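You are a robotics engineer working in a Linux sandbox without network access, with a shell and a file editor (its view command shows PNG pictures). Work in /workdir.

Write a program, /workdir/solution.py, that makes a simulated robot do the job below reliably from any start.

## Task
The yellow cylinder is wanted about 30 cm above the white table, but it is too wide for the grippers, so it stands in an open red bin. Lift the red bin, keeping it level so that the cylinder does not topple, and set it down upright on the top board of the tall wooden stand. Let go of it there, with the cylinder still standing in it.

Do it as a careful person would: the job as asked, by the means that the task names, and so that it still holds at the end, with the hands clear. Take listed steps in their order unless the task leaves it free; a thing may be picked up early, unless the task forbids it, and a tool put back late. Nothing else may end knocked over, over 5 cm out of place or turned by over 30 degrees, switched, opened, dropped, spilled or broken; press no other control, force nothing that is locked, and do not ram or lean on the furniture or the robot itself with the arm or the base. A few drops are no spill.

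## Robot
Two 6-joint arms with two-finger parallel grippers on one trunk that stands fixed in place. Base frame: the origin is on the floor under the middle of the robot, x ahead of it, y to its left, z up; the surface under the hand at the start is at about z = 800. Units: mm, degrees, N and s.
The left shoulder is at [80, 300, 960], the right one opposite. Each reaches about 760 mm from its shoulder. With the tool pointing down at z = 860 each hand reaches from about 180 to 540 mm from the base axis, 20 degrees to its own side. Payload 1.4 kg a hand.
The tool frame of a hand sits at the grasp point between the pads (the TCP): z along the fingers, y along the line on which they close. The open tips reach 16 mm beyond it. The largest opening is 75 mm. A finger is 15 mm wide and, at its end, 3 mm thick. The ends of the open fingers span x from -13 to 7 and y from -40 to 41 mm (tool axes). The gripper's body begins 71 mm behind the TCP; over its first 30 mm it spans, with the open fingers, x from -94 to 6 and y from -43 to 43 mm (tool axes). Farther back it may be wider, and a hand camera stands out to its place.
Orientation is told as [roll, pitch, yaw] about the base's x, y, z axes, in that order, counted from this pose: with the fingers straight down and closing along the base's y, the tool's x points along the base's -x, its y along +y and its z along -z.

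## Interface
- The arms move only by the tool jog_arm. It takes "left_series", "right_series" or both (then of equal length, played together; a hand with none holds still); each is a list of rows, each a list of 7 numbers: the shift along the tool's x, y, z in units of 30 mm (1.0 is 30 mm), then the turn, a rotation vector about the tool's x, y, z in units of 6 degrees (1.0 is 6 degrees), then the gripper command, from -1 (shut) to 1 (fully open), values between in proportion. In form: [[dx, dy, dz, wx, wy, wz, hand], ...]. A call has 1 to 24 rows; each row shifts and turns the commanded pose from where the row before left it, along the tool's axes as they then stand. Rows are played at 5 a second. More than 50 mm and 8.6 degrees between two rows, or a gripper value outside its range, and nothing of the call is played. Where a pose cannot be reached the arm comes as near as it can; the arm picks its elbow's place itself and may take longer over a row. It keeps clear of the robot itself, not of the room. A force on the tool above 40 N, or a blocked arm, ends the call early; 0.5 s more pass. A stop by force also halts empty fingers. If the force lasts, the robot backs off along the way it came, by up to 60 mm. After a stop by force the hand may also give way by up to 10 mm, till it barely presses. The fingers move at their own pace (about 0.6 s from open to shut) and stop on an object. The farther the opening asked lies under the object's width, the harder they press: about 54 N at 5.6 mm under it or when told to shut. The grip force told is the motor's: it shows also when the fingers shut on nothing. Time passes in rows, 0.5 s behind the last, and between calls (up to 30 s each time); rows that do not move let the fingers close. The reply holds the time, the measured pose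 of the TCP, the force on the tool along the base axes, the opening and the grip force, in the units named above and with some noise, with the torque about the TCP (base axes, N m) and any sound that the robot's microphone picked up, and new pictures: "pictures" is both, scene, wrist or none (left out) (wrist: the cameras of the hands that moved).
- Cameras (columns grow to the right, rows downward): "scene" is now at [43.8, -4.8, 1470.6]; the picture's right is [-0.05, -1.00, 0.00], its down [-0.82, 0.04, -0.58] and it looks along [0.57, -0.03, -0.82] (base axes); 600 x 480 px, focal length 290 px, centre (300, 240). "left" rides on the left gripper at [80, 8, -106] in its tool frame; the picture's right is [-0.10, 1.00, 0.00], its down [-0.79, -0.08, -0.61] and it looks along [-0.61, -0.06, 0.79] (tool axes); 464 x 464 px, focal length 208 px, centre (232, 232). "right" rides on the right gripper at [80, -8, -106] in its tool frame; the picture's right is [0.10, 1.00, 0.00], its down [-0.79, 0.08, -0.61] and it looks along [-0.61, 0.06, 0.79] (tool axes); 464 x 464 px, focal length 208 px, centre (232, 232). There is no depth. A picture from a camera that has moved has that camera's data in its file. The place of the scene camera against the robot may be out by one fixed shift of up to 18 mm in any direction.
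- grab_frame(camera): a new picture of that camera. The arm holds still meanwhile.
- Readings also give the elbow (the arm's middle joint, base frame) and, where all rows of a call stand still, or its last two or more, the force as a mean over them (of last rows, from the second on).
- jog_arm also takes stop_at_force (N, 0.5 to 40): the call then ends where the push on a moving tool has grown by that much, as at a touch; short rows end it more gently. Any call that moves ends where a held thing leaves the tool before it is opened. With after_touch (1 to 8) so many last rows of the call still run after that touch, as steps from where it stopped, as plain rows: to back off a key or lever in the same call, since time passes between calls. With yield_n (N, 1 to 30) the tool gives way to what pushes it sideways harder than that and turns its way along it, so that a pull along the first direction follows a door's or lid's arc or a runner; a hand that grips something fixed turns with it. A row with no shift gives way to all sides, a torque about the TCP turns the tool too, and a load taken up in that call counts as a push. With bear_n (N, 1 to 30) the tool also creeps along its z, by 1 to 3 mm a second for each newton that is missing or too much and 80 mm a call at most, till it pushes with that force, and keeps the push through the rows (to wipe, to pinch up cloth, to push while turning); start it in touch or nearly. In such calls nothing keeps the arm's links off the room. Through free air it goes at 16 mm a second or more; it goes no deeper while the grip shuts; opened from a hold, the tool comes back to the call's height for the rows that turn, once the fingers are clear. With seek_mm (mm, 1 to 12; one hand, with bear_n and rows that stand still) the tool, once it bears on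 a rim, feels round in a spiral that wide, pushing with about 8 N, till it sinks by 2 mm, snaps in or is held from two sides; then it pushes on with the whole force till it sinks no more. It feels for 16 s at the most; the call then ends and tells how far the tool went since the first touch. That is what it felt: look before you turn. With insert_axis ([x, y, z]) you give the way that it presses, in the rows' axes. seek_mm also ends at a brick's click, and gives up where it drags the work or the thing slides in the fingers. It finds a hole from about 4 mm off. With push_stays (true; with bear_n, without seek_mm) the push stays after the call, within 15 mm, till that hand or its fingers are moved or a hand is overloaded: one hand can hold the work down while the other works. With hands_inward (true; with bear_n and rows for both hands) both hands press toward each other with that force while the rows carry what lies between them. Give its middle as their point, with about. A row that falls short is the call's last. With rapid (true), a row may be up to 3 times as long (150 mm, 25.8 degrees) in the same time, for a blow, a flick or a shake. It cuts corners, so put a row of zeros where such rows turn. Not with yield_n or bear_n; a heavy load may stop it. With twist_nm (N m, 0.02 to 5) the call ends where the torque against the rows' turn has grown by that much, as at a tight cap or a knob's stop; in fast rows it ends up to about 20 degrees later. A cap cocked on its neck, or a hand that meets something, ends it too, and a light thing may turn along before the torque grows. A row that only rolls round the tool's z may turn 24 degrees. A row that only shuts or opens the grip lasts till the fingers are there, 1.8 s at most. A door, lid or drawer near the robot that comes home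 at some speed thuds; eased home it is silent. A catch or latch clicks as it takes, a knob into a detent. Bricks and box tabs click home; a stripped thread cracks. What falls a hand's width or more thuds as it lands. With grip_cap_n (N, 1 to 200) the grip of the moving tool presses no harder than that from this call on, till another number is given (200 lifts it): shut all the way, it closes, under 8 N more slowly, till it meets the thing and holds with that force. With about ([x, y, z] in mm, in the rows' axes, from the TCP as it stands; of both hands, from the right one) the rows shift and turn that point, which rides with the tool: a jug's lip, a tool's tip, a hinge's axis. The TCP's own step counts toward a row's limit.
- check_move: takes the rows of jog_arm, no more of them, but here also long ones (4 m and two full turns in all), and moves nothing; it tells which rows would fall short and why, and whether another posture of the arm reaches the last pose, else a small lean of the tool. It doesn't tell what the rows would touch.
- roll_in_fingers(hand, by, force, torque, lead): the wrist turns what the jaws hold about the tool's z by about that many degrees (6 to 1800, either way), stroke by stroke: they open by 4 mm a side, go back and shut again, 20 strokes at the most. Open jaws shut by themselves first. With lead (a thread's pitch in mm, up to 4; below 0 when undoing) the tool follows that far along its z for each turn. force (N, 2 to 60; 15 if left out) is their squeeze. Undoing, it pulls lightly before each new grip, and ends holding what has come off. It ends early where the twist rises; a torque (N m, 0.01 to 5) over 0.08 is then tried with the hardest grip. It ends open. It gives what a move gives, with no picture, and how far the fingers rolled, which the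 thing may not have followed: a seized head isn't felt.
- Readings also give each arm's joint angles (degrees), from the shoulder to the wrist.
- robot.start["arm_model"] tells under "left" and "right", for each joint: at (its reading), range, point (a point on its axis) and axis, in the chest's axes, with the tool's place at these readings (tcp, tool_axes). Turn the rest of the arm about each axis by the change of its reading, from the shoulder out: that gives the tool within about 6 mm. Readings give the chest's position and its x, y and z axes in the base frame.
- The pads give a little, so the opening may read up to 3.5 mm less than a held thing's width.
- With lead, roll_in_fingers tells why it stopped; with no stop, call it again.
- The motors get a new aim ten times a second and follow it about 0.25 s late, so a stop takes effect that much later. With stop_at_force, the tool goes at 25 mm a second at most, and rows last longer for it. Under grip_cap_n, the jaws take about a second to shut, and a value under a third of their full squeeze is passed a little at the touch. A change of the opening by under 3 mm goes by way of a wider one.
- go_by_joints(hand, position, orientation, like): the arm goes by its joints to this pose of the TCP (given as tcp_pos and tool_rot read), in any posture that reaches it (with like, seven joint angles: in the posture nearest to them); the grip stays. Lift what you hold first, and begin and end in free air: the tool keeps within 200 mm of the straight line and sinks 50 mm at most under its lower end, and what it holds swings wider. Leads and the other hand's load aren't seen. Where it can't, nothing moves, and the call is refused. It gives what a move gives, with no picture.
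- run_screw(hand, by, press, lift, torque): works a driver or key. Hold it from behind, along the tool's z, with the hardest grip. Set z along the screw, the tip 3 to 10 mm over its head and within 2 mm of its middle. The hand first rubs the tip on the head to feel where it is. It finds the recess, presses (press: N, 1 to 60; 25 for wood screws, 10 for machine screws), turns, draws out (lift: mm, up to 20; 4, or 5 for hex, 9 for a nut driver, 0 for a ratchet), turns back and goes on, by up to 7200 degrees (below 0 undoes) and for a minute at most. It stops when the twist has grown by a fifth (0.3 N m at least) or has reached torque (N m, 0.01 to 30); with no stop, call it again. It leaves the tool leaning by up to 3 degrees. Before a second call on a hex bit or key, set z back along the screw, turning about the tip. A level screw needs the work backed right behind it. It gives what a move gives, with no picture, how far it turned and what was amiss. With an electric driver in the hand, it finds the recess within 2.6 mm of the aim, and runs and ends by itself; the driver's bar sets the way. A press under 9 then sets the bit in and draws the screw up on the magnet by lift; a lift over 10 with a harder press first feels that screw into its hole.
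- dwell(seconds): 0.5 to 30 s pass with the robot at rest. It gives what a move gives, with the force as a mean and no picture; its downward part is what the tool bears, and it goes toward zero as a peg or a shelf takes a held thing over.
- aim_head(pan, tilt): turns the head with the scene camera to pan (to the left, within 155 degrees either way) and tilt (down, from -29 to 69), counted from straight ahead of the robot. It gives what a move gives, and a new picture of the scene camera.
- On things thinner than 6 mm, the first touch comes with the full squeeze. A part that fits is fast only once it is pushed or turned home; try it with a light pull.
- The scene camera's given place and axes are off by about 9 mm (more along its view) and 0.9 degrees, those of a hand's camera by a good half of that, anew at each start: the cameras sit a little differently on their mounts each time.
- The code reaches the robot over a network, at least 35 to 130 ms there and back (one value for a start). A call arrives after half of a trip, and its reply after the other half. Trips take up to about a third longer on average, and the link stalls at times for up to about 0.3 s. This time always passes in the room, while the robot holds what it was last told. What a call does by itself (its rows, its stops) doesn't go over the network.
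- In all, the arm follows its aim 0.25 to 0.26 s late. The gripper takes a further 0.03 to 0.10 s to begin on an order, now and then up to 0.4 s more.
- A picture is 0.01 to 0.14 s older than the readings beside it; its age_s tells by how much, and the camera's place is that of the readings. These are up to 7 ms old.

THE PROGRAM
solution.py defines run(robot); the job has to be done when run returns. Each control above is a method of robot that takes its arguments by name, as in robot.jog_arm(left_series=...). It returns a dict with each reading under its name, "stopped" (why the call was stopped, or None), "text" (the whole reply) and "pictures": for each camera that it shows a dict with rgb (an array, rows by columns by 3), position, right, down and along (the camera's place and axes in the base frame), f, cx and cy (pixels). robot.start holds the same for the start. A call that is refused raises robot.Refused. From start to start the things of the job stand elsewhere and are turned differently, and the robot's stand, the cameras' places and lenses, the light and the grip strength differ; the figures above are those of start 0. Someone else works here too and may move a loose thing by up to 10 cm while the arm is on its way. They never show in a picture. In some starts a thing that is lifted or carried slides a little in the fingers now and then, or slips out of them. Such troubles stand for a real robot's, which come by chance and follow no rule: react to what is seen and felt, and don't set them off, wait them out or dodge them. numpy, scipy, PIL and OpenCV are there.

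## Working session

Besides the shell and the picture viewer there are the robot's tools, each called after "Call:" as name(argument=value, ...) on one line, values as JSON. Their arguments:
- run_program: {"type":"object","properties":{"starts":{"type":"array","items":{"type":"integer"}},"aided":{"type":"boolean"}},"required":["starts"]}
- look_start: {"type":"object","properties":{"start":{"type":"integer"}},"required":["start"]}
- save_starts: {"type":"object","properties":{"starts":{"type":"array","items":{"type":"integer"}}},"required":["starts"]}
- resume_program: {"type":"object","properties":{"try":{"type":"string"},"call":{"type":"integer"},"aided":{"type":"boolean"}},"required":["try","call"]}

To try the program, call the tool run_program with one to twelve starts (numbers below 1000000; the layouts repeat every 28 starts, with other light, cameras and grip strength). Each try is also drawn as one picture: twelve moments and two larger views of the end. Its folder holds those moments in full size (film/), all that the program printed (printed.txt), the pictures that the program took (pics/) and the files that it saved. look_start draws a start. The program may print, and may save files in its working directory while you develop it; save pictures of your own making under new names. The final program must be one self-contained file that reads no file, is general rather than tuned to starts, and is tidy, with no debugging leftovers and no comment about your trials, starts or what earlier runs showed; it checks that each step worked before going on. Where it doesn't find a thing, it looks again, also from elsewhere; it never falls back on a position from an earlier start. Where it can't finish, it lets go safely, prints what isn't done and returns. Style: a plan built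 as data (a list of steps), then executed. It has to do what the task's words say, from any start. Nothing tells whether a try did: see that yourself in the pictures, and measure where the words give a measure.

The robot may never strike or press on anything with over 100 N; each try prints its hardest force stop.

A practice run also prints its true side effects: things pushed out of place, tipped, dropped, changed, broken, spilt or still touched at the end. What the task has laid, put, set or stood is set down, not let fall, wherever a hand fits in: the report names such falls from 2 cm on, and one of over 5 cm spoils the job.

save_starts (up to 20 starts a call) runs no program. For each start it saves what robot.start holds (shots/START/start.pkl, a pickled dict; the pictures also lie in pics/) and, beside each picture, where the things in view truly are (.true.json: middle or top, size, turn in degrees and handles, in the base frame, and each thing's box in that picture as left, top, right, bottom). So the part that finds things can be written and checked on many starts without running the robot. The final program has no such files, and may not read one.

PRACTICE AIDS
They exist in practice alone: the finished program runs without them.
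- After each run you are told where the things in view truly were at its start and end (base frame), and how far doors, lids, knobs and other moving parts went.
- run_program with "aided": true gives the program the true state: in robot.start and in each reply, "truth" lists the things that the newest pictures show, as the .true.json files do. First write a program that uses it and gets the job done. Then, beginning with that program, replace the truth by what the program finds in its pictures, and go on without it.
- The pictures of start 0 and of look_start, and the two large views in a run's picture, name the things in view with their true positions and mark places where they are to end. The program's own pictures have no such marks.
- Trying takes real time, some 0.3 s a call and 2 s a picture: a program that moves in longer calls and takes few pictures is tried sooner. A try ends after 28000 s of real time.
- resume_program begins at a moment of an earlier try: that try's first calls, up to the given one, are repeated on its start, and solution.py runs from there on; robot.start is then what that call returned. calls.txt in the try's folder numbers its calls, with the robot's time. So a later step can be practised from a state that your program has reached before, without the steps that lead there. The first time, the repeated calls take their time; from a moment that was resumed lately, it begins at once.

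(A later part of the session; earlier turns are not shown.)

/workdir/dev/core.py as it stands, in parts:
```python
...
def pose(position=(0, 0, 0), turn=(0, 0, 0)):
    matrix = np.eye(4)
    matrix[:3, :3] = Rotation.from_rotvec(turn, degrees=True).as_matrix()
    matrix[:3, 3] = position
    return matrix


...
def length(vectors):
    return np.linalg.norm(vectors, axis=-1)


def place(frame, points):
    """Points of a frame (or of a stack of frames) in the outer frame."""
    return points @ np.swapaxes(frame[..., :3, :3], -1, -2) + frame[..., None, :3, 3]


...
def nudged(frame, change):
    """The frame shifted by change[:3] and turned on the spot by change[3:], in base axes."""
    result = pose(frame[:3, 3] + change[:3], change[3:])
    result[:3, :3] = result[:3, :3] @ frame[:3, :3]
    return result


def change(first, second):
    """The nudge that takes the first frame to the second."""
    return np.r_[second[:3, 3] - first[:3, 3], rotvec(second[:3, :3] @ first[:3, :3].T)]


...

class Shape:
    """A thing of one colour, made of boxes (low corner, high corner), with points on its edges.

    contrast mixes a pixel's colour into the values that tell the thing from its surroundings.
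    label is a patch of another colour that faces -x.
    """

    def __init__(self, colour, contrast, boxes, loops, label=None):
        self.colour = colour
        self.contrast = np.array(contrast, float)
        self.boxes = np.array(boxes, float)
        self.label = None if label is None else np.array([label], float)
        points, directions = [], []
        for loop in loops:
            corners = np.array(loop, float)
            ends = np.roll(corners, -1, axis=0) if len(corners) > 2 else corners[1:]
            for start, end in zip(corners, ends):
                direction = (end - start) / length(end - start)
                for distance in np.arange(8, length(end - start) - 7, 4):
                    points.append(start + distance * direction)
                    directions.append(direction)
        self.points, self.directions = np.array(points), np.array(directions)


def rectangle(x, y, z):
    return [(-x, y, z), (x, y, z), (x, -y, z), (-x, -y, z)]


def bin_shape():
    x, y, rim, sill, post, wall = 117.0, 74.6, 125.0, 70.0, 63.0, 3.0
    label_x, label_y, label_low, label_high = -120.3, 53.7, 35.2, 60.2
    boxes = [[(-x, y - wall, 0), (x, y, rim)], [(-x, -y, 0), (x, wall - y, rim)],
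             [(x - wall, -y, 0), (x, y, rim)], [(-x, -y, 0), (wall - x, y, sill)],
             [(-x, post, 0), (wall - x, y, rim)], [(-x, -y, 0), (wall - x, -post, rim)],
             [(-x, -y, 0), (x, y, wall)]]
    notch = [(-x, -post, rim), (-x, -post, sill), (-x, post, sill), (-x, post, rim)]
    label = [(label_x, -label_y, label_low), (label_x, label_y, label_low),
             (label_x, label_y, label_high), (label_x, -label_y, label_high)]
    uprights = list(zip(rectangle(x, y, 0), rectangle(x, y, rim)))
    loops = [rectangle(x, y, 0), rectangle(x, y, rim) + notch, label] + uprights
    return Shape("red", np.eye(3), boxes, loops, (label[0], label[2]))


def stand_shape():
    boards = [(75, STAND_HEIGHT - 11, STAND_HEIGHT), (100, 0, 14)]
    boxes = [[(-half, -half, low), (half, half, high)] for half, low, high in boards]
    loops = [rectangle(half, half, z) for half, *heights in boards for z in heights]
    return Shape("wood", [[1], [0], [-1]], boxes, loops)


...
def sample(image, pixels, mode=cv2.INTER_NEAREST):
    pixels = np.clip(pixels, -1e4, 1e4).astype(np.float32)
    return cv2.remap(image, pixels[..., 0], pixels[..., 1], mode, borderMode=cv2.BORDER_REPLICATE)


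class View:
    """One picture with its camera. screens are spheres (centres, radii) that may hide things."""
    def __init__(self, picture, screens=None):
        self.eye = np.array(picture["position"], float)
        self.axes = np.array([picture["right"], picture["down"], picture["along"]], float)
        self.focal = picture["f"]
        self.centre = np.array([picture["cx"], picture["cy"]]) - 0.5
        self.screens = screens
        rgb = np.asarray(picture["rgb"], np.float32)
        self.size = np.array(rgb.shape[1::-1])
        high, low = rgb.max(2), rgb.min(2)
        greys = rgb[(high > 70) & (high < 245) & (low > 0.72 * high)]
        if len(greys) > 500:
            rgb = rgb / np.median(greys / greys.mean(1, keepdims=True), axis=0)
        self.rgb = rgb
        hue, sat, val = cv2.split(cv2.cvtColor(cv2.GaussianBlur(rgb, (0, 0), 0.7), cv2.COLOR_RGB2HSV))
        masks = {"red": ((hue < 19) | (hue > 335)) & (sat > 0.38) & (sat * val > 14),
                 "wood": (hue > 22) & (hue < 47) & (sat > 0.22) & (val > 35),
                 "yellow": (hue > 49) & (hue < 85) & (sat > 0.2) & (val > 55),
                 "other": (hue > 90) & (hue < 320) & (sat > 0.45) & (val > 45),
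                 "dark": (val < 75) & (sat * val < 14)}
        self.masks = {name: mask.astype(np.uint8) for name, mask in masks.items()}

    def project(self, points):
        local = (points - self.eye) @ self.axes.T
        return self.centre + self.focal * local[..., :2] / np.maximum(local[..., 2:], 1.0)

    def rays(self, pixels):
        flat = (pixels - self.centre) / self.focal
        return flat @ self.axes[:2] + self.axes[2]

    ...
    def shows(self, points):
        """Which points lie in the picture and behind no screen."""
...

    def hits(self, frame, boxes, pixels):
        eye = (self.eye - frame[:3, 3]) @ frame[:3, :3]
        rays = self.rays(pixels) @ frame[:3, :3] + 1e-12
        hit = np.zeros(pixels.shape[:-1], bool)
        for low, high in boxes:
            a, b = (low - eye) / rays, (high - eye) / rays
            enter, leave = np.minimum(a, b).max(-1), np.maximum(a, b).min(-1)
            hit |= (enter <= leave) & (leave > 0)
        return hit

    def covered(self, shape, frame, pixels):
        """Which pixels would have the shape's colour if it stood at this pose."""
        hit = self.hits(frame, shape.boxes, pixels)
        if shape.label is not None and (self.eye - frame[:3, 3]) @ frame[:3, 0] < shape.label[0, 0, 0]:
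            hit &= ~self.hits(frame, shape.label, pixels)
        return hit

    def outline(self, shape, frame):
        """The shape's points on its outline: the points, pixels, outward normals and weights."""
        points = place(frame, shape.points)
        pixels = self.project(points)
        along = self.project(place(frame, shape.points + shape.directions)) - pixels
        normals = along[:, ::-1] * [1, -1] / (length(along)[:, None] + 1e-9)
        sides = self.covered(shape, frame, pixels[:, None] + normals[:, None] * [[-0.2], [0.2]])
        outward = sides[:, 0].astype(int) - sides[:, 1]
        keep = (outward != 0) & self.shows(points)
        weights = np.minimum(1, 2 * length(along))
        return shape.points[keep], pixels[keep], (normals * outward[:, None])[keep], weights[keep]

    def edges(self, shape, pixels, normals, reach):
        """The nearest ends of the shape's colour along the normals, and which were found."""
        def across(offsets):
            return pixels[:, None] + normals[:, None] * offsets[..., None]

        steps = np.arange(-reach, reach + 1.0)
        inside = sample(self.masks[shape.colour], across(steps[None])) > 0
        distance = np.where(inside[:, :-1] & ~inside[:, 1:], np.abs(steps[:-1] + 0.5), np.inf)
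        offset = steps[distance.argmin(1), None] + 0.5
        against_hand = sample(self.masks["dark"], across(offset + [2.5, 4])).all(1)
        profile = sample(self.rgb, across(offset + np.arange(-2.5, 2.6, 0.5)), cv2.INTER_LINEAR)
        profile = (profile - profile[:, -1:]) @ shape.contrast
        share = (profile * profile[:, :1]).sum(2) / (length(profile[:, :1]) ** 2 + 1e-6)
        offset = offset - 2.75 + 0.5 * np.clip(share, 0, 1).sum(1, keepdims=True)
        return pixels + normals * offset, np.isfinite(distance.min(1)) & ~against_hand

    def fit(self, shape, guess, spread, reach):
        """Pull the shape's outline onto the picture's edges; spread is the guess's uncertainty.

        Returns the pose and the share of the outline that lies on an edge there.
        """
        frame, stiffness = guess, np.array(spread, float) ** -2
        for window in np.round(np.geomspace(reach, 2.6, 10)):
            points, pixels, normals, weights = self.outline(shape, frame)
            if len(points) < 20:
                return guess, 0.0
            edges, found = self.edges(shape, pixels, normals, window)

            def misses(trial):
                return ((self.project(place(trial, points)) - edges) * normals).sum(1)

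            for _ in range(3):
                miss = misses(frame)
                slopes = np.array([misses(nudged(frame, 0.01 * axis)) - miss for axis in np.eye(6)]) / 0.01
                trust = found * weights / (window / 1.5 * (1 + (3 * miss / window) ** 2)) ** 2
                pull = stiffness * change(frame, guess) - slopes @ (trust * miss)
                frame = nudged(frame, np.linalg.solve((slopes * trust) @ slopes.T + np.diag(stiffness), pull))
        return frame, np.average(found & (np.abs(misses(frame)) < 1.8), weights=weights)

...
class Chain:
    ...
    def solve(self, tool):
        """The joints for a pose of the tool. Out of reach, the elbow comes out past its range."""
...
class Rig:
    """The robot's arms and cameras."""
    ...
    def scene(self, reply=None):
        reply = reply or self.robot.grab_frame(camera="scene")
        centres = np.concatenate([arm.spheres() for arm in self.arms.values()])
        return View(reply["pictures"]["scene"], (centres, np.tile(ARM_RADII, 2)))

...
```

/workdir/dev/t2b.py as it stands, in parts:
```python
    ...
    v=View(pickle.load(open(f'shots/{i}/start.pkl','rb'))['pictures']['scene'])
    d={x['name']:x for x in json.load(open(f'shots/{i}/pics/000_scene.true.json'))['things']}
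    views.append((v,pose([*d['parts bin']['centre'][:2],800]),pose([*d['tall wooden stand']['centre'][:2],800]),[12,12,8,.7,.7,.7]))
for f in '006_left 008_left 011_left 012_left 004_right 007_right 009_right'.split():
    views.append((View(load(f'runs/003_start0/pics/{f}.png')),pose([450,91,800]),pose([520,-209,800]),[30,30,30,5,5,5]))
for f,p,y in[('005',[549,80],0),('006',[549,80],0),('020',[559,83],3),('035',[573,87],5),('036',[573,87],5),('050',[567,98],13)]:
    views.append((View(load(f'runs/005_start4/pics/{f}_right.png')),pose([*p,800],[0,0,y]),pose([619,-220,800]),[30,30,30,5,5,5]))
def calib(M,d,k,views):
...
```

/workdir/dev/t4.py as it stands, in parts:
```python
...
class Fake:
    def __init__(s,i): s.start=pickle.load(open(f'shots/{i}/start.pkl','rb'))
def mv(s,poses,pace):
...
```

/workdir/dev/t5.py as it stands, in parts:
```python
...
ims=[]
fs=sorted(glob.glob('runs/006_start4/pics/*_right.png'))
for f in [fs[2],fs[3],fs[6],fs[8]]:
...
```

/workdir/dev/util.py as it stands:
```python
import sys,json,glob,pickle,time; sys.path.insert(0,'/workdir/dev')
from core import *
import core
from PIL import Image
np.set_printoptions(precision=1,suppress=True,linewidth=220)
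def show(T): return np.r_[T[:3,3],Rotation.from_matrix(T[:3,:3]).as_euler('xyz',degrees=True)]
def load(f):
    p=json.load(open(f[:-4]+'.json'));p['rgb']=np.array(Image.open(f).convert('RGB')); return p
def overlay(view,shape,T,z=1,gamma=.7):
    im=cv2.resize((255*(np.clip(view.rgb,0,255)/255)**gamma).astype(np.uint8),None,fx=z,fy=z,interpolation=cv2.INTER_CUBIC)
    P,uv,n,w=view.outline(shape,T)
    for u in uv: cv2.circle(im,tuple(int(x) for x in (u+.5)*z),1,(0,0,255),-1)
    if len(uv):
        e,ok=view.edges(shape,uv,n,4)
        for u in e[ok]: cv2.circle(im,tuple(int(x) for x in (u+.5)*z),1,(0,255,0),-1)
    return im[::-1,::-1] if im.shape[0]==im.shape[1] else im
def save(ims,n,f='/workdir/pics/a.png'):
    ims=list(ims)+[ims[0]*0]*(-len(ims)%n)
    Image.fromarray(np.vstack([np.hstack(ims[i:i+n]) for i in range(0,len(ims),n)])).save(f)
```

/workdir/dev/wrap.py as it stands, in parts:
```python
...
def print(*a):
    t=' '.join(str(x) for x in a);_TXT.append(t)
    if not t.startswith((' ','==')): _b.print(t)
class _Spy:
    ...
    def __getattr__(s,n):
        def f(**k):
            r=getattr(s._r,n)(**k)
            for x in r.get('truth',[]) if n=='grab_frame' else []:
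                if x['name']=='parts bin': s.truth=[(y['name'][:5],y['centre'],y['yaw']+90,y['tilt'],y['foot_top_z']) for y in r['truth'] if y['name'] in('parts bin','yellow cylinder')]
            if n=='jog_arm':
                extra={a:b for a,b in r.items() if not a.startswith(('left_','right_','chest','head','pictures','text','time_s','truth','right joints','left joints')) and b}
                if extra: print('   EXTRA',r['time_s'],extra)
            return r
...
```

View /workdir/pics/a.png

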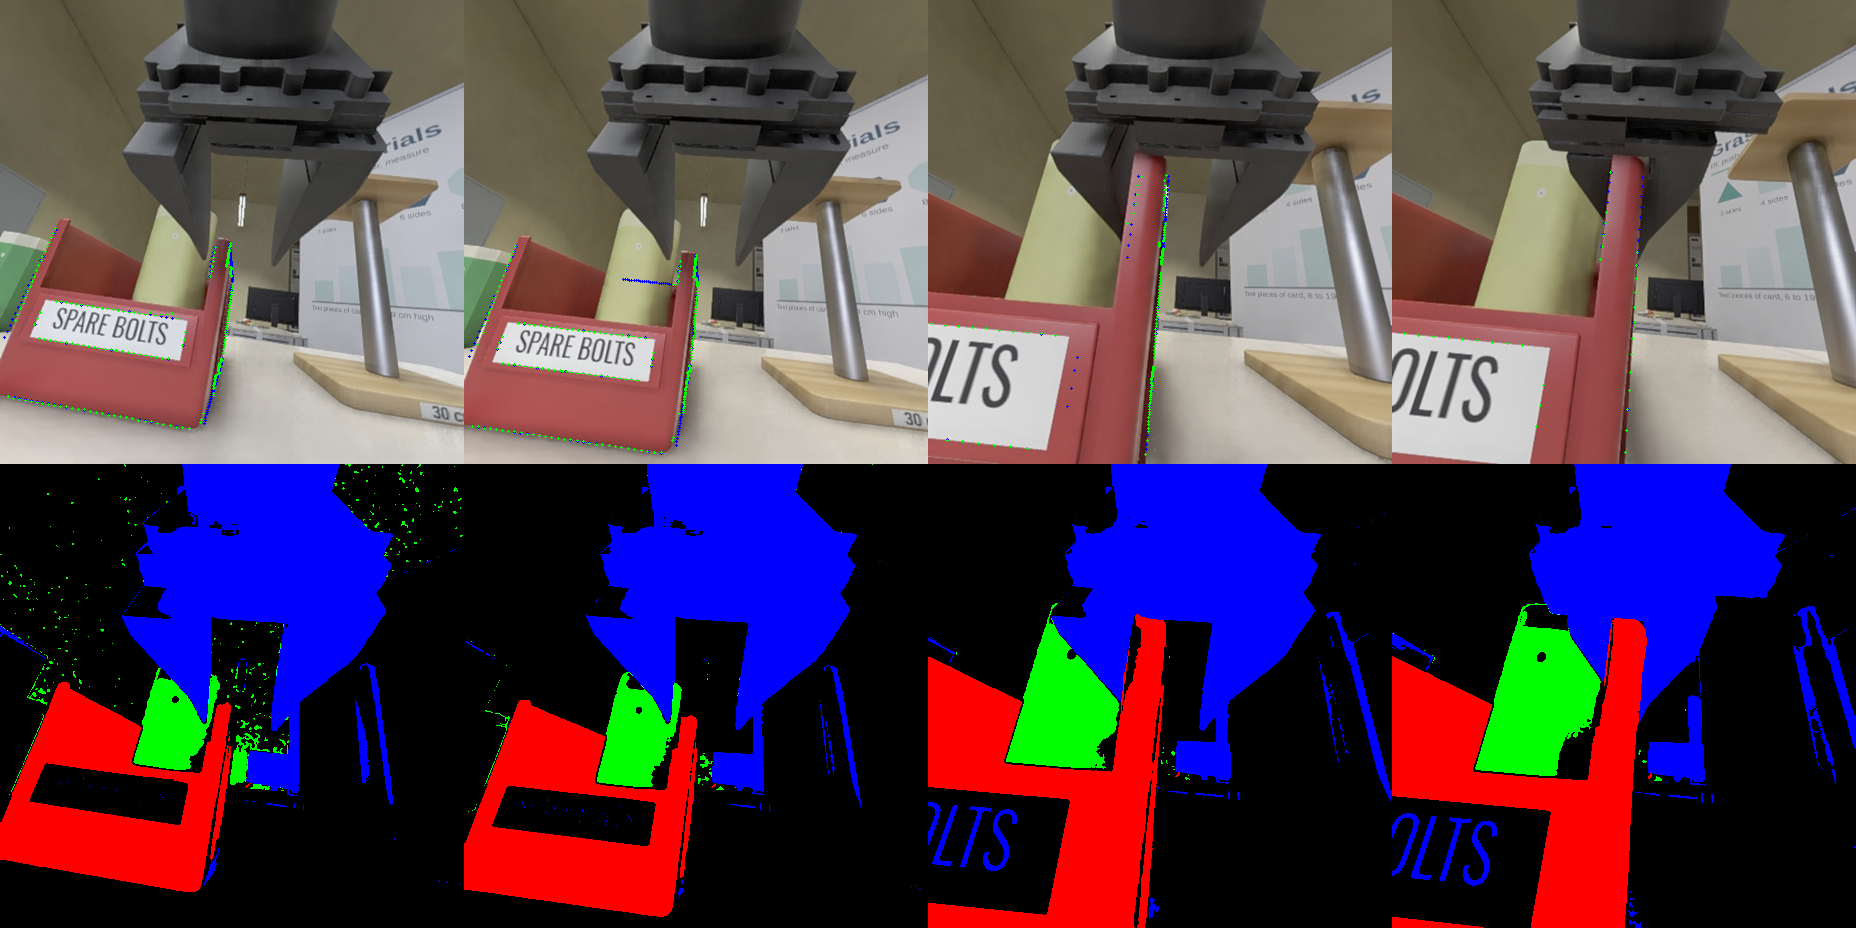

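```bash
cd /workdir; cat > dev/ed.py <<'E'
P='/workdir/dev/core.py'
s=open(P).read()
def rep(a,b):
    global s
    assert s.count(a)==1,(s.count(a),a)
    s=s.replace(a,b)
def span(a,b,new):
    global s
    assert s.count(a)==1,(s.count(a),a)
    i=s.index(a);j=s.index(b,i) if b else len(s)
    s=s[:i]+new+s[j:]
def done():
    open(P,'w').write(s);open('/workdir/solution.py','w').write(s+open('/workdir/dev/wrap.py').read())
E
cd dev; python - <<'E'
from ed import *
span('class Shape:','def rectangle','''class Shape:
    """A thing of one colour, made of boxes (low corner, high corner), with points on its edges.

    contrast mixes a pixel's colour into the values that tell the thing from its surroundings.
    covers are boxes of other colours that go with the thing.
    """

    def __init__(self, colour, contrast, boxes, loops, covers):
        self.colour = colour
        self.contrast = np.array(contrast, float)
        self.boxes, self.covers = np.array(boxes, float), np.array(covers, float)
        points, directions = [], []
        for loop in loops:
            corners = np.array(loop, float)
            ends = np.roll(corners, -1, axis=0) if len(corners) > 2 else corners[1:]
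            for start, end in zip(corners, ends):
                span = length(end - start)
                rounding = np.clip(0.06 * span, 2.5, 9)
                for distance in np.arange(rounding, span - rounding, 1.0):
                    points.append(start + (end - start) * distance / span)
                    directions.append((end - start) / span)
        self.points, self.directions = np.array(points), np.array(directions)


''')
span('def bin_shape','def stand_shape','''def bin_shape(d=(117.0, 74.6, 70.0, 63.0, -120.3, 53.7, 35.2, 60.2)):
    x, y, sill, post, label_x, label_y, label_low, label_high = d
    rim, wall = 125.0, 3.0
    boxes = [[(-x, y - wall, 0), (x, y, rim)], [(-x, -y, 0), (x, wall - y, rim)],
             [(x - wall, -y, 0), (x, y, rim)], [(-x, -y, 0), (wall - x, y, sill)],
             [(-x, post, 0), (wall - x, y, rim)], [(-x, -y, 0), (wall - x, -post, rim)],
             [(-x, -y, 0), (x, y, wall)]]
    notch = [(-x, -post, rim), (-x, -post, sill), (-x, post, sill), (-x, post, rim)]
    label = [(label_x, -label_y, label_low), (label_x, label_y, label_low),
             (label_x, label_y, label_high), (label_x, -label_y, label_high)]
    uprights = list(zip(rectangle(x, y, 0), rectangle(x, y, rim)))
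    inner_rims = [[(-x, side, rim), (x, side, rim)] for side in (y - wall, wall - y)]
    loops = [rectangle(x, y, 0), rectangle(x, y, rim) + notch, label] + uprights + inner_rims
    cylinder = [[(-a, -b, wall), (a, b, 196)] for a, b in ((40, 16), (30, 30), (16, 40))]
    return Shape("red", np.eye(3), boxes, loops, [(label[0], label[2])] + cylinder)


''')
rep('[[1], [0], [-1]], boxes, loops)','[[1], [0], [-1]], boxes, loops, [[(-18, -18, 14), (18, 18, 285)]])')
span('    def hits(self','    def edges(self','''    def covered(self, shape, frame, pixels):
        """Which pixels would have the shape's colour if it stood at this pose."""
        eye = (self.eye - frame[:3, 3]) @ frame[:3, :3]
        slowness = 1 / ((self.rays(pixels.reshape(-1, 2)) @ frame[:3, :3]).T + 1e-12)

        def depth(boxes):
            a, b = ((boxes[:, end] - eye)[..., None] * slowness for end in (0, 1))
            enter, leave = np.minimum(a, b).max(1), np.maximum(a, b).min(1)
            return np.where((enter <= leave) & (leave > 0), enter, np.inf).min(0)

        return (depth(shape.boxes) < depth(shape.covers)).reshape(pixels.shape[:-1])

    def outline(self, shape, frame):
        """Evenly spaced points of the shape's outline, with their pixels and outward normals."""
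        pixels = self.project(place(frame, shape.points))
        along = self.project(place(frame, shape.points + shape.directions)) - pixels
        keep = np.flatnonzero(np.diff(np.cumsum(length(along)) // 2.5, prepend=0))
        keep = keep[self.shows(place(frame, shape.points[keep]))]
        points, pixels = shape.points[keep], pixels[keep]
        normals = along[keep, ::-1] * [1, -1] / length(along[keep])[:, None]
        sides = self.covered(shape, frame, pixels[:, None] + normals[:, None] * [[-0.2], [0.2]])
        outward = sides[:, 0].astype(int) - sides[:, 1]
        keep = outward != 0
        return points[keep], pixels[keep], (normals * outward[:, None])[keep]

''')
rep('''        against_hand = sample(self.masks["dark"], across(offset + [2.5, 4])).all(1)\n''','')
rep(' & ~against_hand','')
rep('points, pixels, normals, weights = self.outline','points, pixels, normals = self.outline')
rep('found * weights /','found /')
rep('np.average(found & (np.abs(misses(frame)) < 1.8), weights=weights)','np.mean(found & (np.abs(misses(frame)) < 1.8))')
rep('(sat > 0.38)','(sat > 0.32)')
done()
E
sed -i 's/P,uv,n,w=view/P,uv,n=view/' util.py; cd ..; cat > dev/t6.py <<'E'
from util import *
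views=[]
for i in range(0,40):
    s=pickle.load(open(f'shots/{i}/start.pkl','rb'))
    class F: start=s
    v=Rig(F).scene(s)
    d={x['name']:x for x in json.load(open(f'shots/{i}/pics/000_scene.true.json'))['things']}
    views.append((v,pose([*d['parts bin']['centre'][:2],800]),[30,30,8,.7,.7,.7]))
for f in '006_left 008_left 011_left 004_right 007_right'.split():
    views.append((View(load(f'runs/003_start0/pics/{f}.png')),pose([450,91,800]),[30,30,30,5,5,5]))
for f,p,y in[('005',[549,80],0),('006',[549,80],0),('020',[559,83],3),('021',[559,83],3),('035',[573,87],5),('036',[573,87],5),('050',[567,98],13),('051',[567,98],13)]:
    views.append((View(load(f'runs/005_start4/pics/{f}_right.png')),pose([*p,807],[3,0,y]),[30,30,30,5,5,5]))
for f in sorted(glob.glob('runs/006_start4/pics/*_right.png'))[2:9]: views.append((View(load(f)),pose([550,82,810],[3,0,0]),[30,30,30,5,5,5]))
for f in sorted(glob.glob('runs/006_start0/pics/*_right.png'))[1:6]: views.append((View(load(f)),pose([458,96,800],[2,2,0]),[30,30,30,5,5,5]))
d=np.array((117.0, 74.6, 70.0, 63.0, -120.3, 53.7, 35.2, 60.2));Ts=[x[1] for x in views]
def dpoints(P,d):
    D=np.zeros((8,)+P.shape);eq=lambda a,b:np.abs(a-b)<1e-6
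    D[0,:,0]=eq(abs(P[:,0]),d[0])*np.sign(P[:,0]);D[1,:,1]=(eq(abs(P[:,1]),d[1])|eq(abs(P[:,1]),d[1]-3))*np.sign(P[:,1])
    D[2,:,2]=eq(P[:,2],d[2]);D[3,:,1]=eq(abs(P[:,1]),d[3])*np.sign(P[:,1]);D[4,:,0]=eq(P[:,0],d[4]);D[5,:,1]=eq(abs(P[:,1]),d[5])*np.sign(P[:,1]);D[6,:,2]=eq(P[:,2],d[6]);D[7,:,2]=eq(P[:,2],d[7])
    return D
for it,reach in enumerate([10,8,6,5,4,4,3,3,3]):
    m=bin_shape(d);A=np.eye(len(d))*1e-2;g=np.zeros(len(d));qs=[]
    for j,(v,T0,sig) in enumerate(views):
        sig=np.array(sig);T,q=v.fit(m,T0,sig,30);Ts[j]=T;qs.append(q)
        P,uv,n=v.outline(m,T);e,ok=v.edges(m,uv,n,reach)
        res=lambda T,P:((v.project(place(T,P))-e)*n).sum(1)
        r=res(T,P);w=ok/(1+(r/(reach/3))**2)**2/(reach/1.5)**2
        J=np.array([(res(nudged(T,a*.01),P)-r)/.01 for a in np.eye(6)]).T
        K=np.array([(res(T,P+.01*D)-r)/.01 for D in dpoints(P,d)]).T
        a=J.T@(J*w[:,None])+np.diag(sig**-2.);b=J.T@(K*w[:,None]);ga=change(T,T0)/sig**2-J.T@(w*r)
        A+=K.T@(K*w[:,None])-b.T@np.linalg.solve(a,b);g+=-K.T@(w*r)-b.T@np.linalg.solve(a,ga)
    d+=np.linalg.solve(A,g);print(d,np.mean(qs[:40]).round(2),np.mean(qs[40:]).round(2))
print(np.round(qs,2).tolist())
for T in Ts[53:]:print(show(T))
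save([overlay(views[j][0],m,Ts[j]) for j in(46,48,50,52,54,57,59,64)],4)
E
python dev/t6.py
```

```text
[ 116.8   74.5   68.5   62.6 -121.2   53.2   35.9   60.4] 0.83 0.83
[ 116.9   74.6   68.7   62.6 -121.7   53.1   36.2   60.7] 0.83 0.88
[ 116.9   74.8   68.8   62.6 -122.    53.    36.3   60.7] 0.83 0.89
[ 117.    74.9   68.8   62.6 -122.2   53.    36.3   60.7] 0.83 0.89
[ 117.1   75.    68.8   62.6 -122.3   53.    36.3   60.7] 0.83 0.89
[ 117.1   75.    68.8   62.6 -122.3   53.    36.2   60.7] 0.83 0.89
[ 117.2   75.1   68.7   62.6 -122.4   53.    36.2   60.6] 0.83 0.89
[ 117.2   75.1   68.7   62.7 -122.4   53.1   36.2   60.6] 0.83 0.89
[ 117.3   75.1   68.7   62.7 -122.4   53.1   36.2   60.6] 0.83 0.89
[0.92, 0.9, 0.63, 0.82, 0.95, 0.99, 0.93, 0.78, 0.74, 0.62, 0.94, 0.73, 0.96, 0.77, 0.9, 0.93, 0.67, 0.92, 0.89, 0.88, 0.6, 0.92, 0.92, 0.93, 0.93, 0.9, 0.61, 0.69, 0.89, 0.81, 0.71, 0.89, 0.95, 0.98, 0.9, 0.62, 0.68, 0.6, 0.96, 0.63, 0.91, 0.86, 0.8, 0.87, 0.91, 0.9, 0.86, 0.95, 0.95, 0.87, 0.87, 0.87, 0.9, 0.92, 0.91, 0.96, 0.97, 0.94, 0.93, 0.94, 0.87, 0.87, 0.84, 0.78, 0.89]
[549.3  84.6 809.4   3.6  -0.8  -0.2]
[549.7  84.9 809.4   3.6  -0.8  -0.2]
[551.3  80.2 806.5   3.2  -0.8  -1.3]
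[551.7  81.4 807.6   3.3  -1.1  -0.7]
[554.1  81.2 808.8   3.2  -1.3   0. ]
[556.5  81.4 808.6   3.2  -1.4   0.6]
[555.7  79.5 807.7   3.4  -1.1   2.1]
[455.5  96.9 800.3   1.6   1.6  -0.4]
[456.5  97.7 799.7   2.    1.7  -0. ]
[461.2  94.7 802.8   2.2   1.4   0.1]
[461.2  95.2 804.    2.1   1.1   0.1]
[461.6  95.5 803.8   1.7   1.2   0.2]
```

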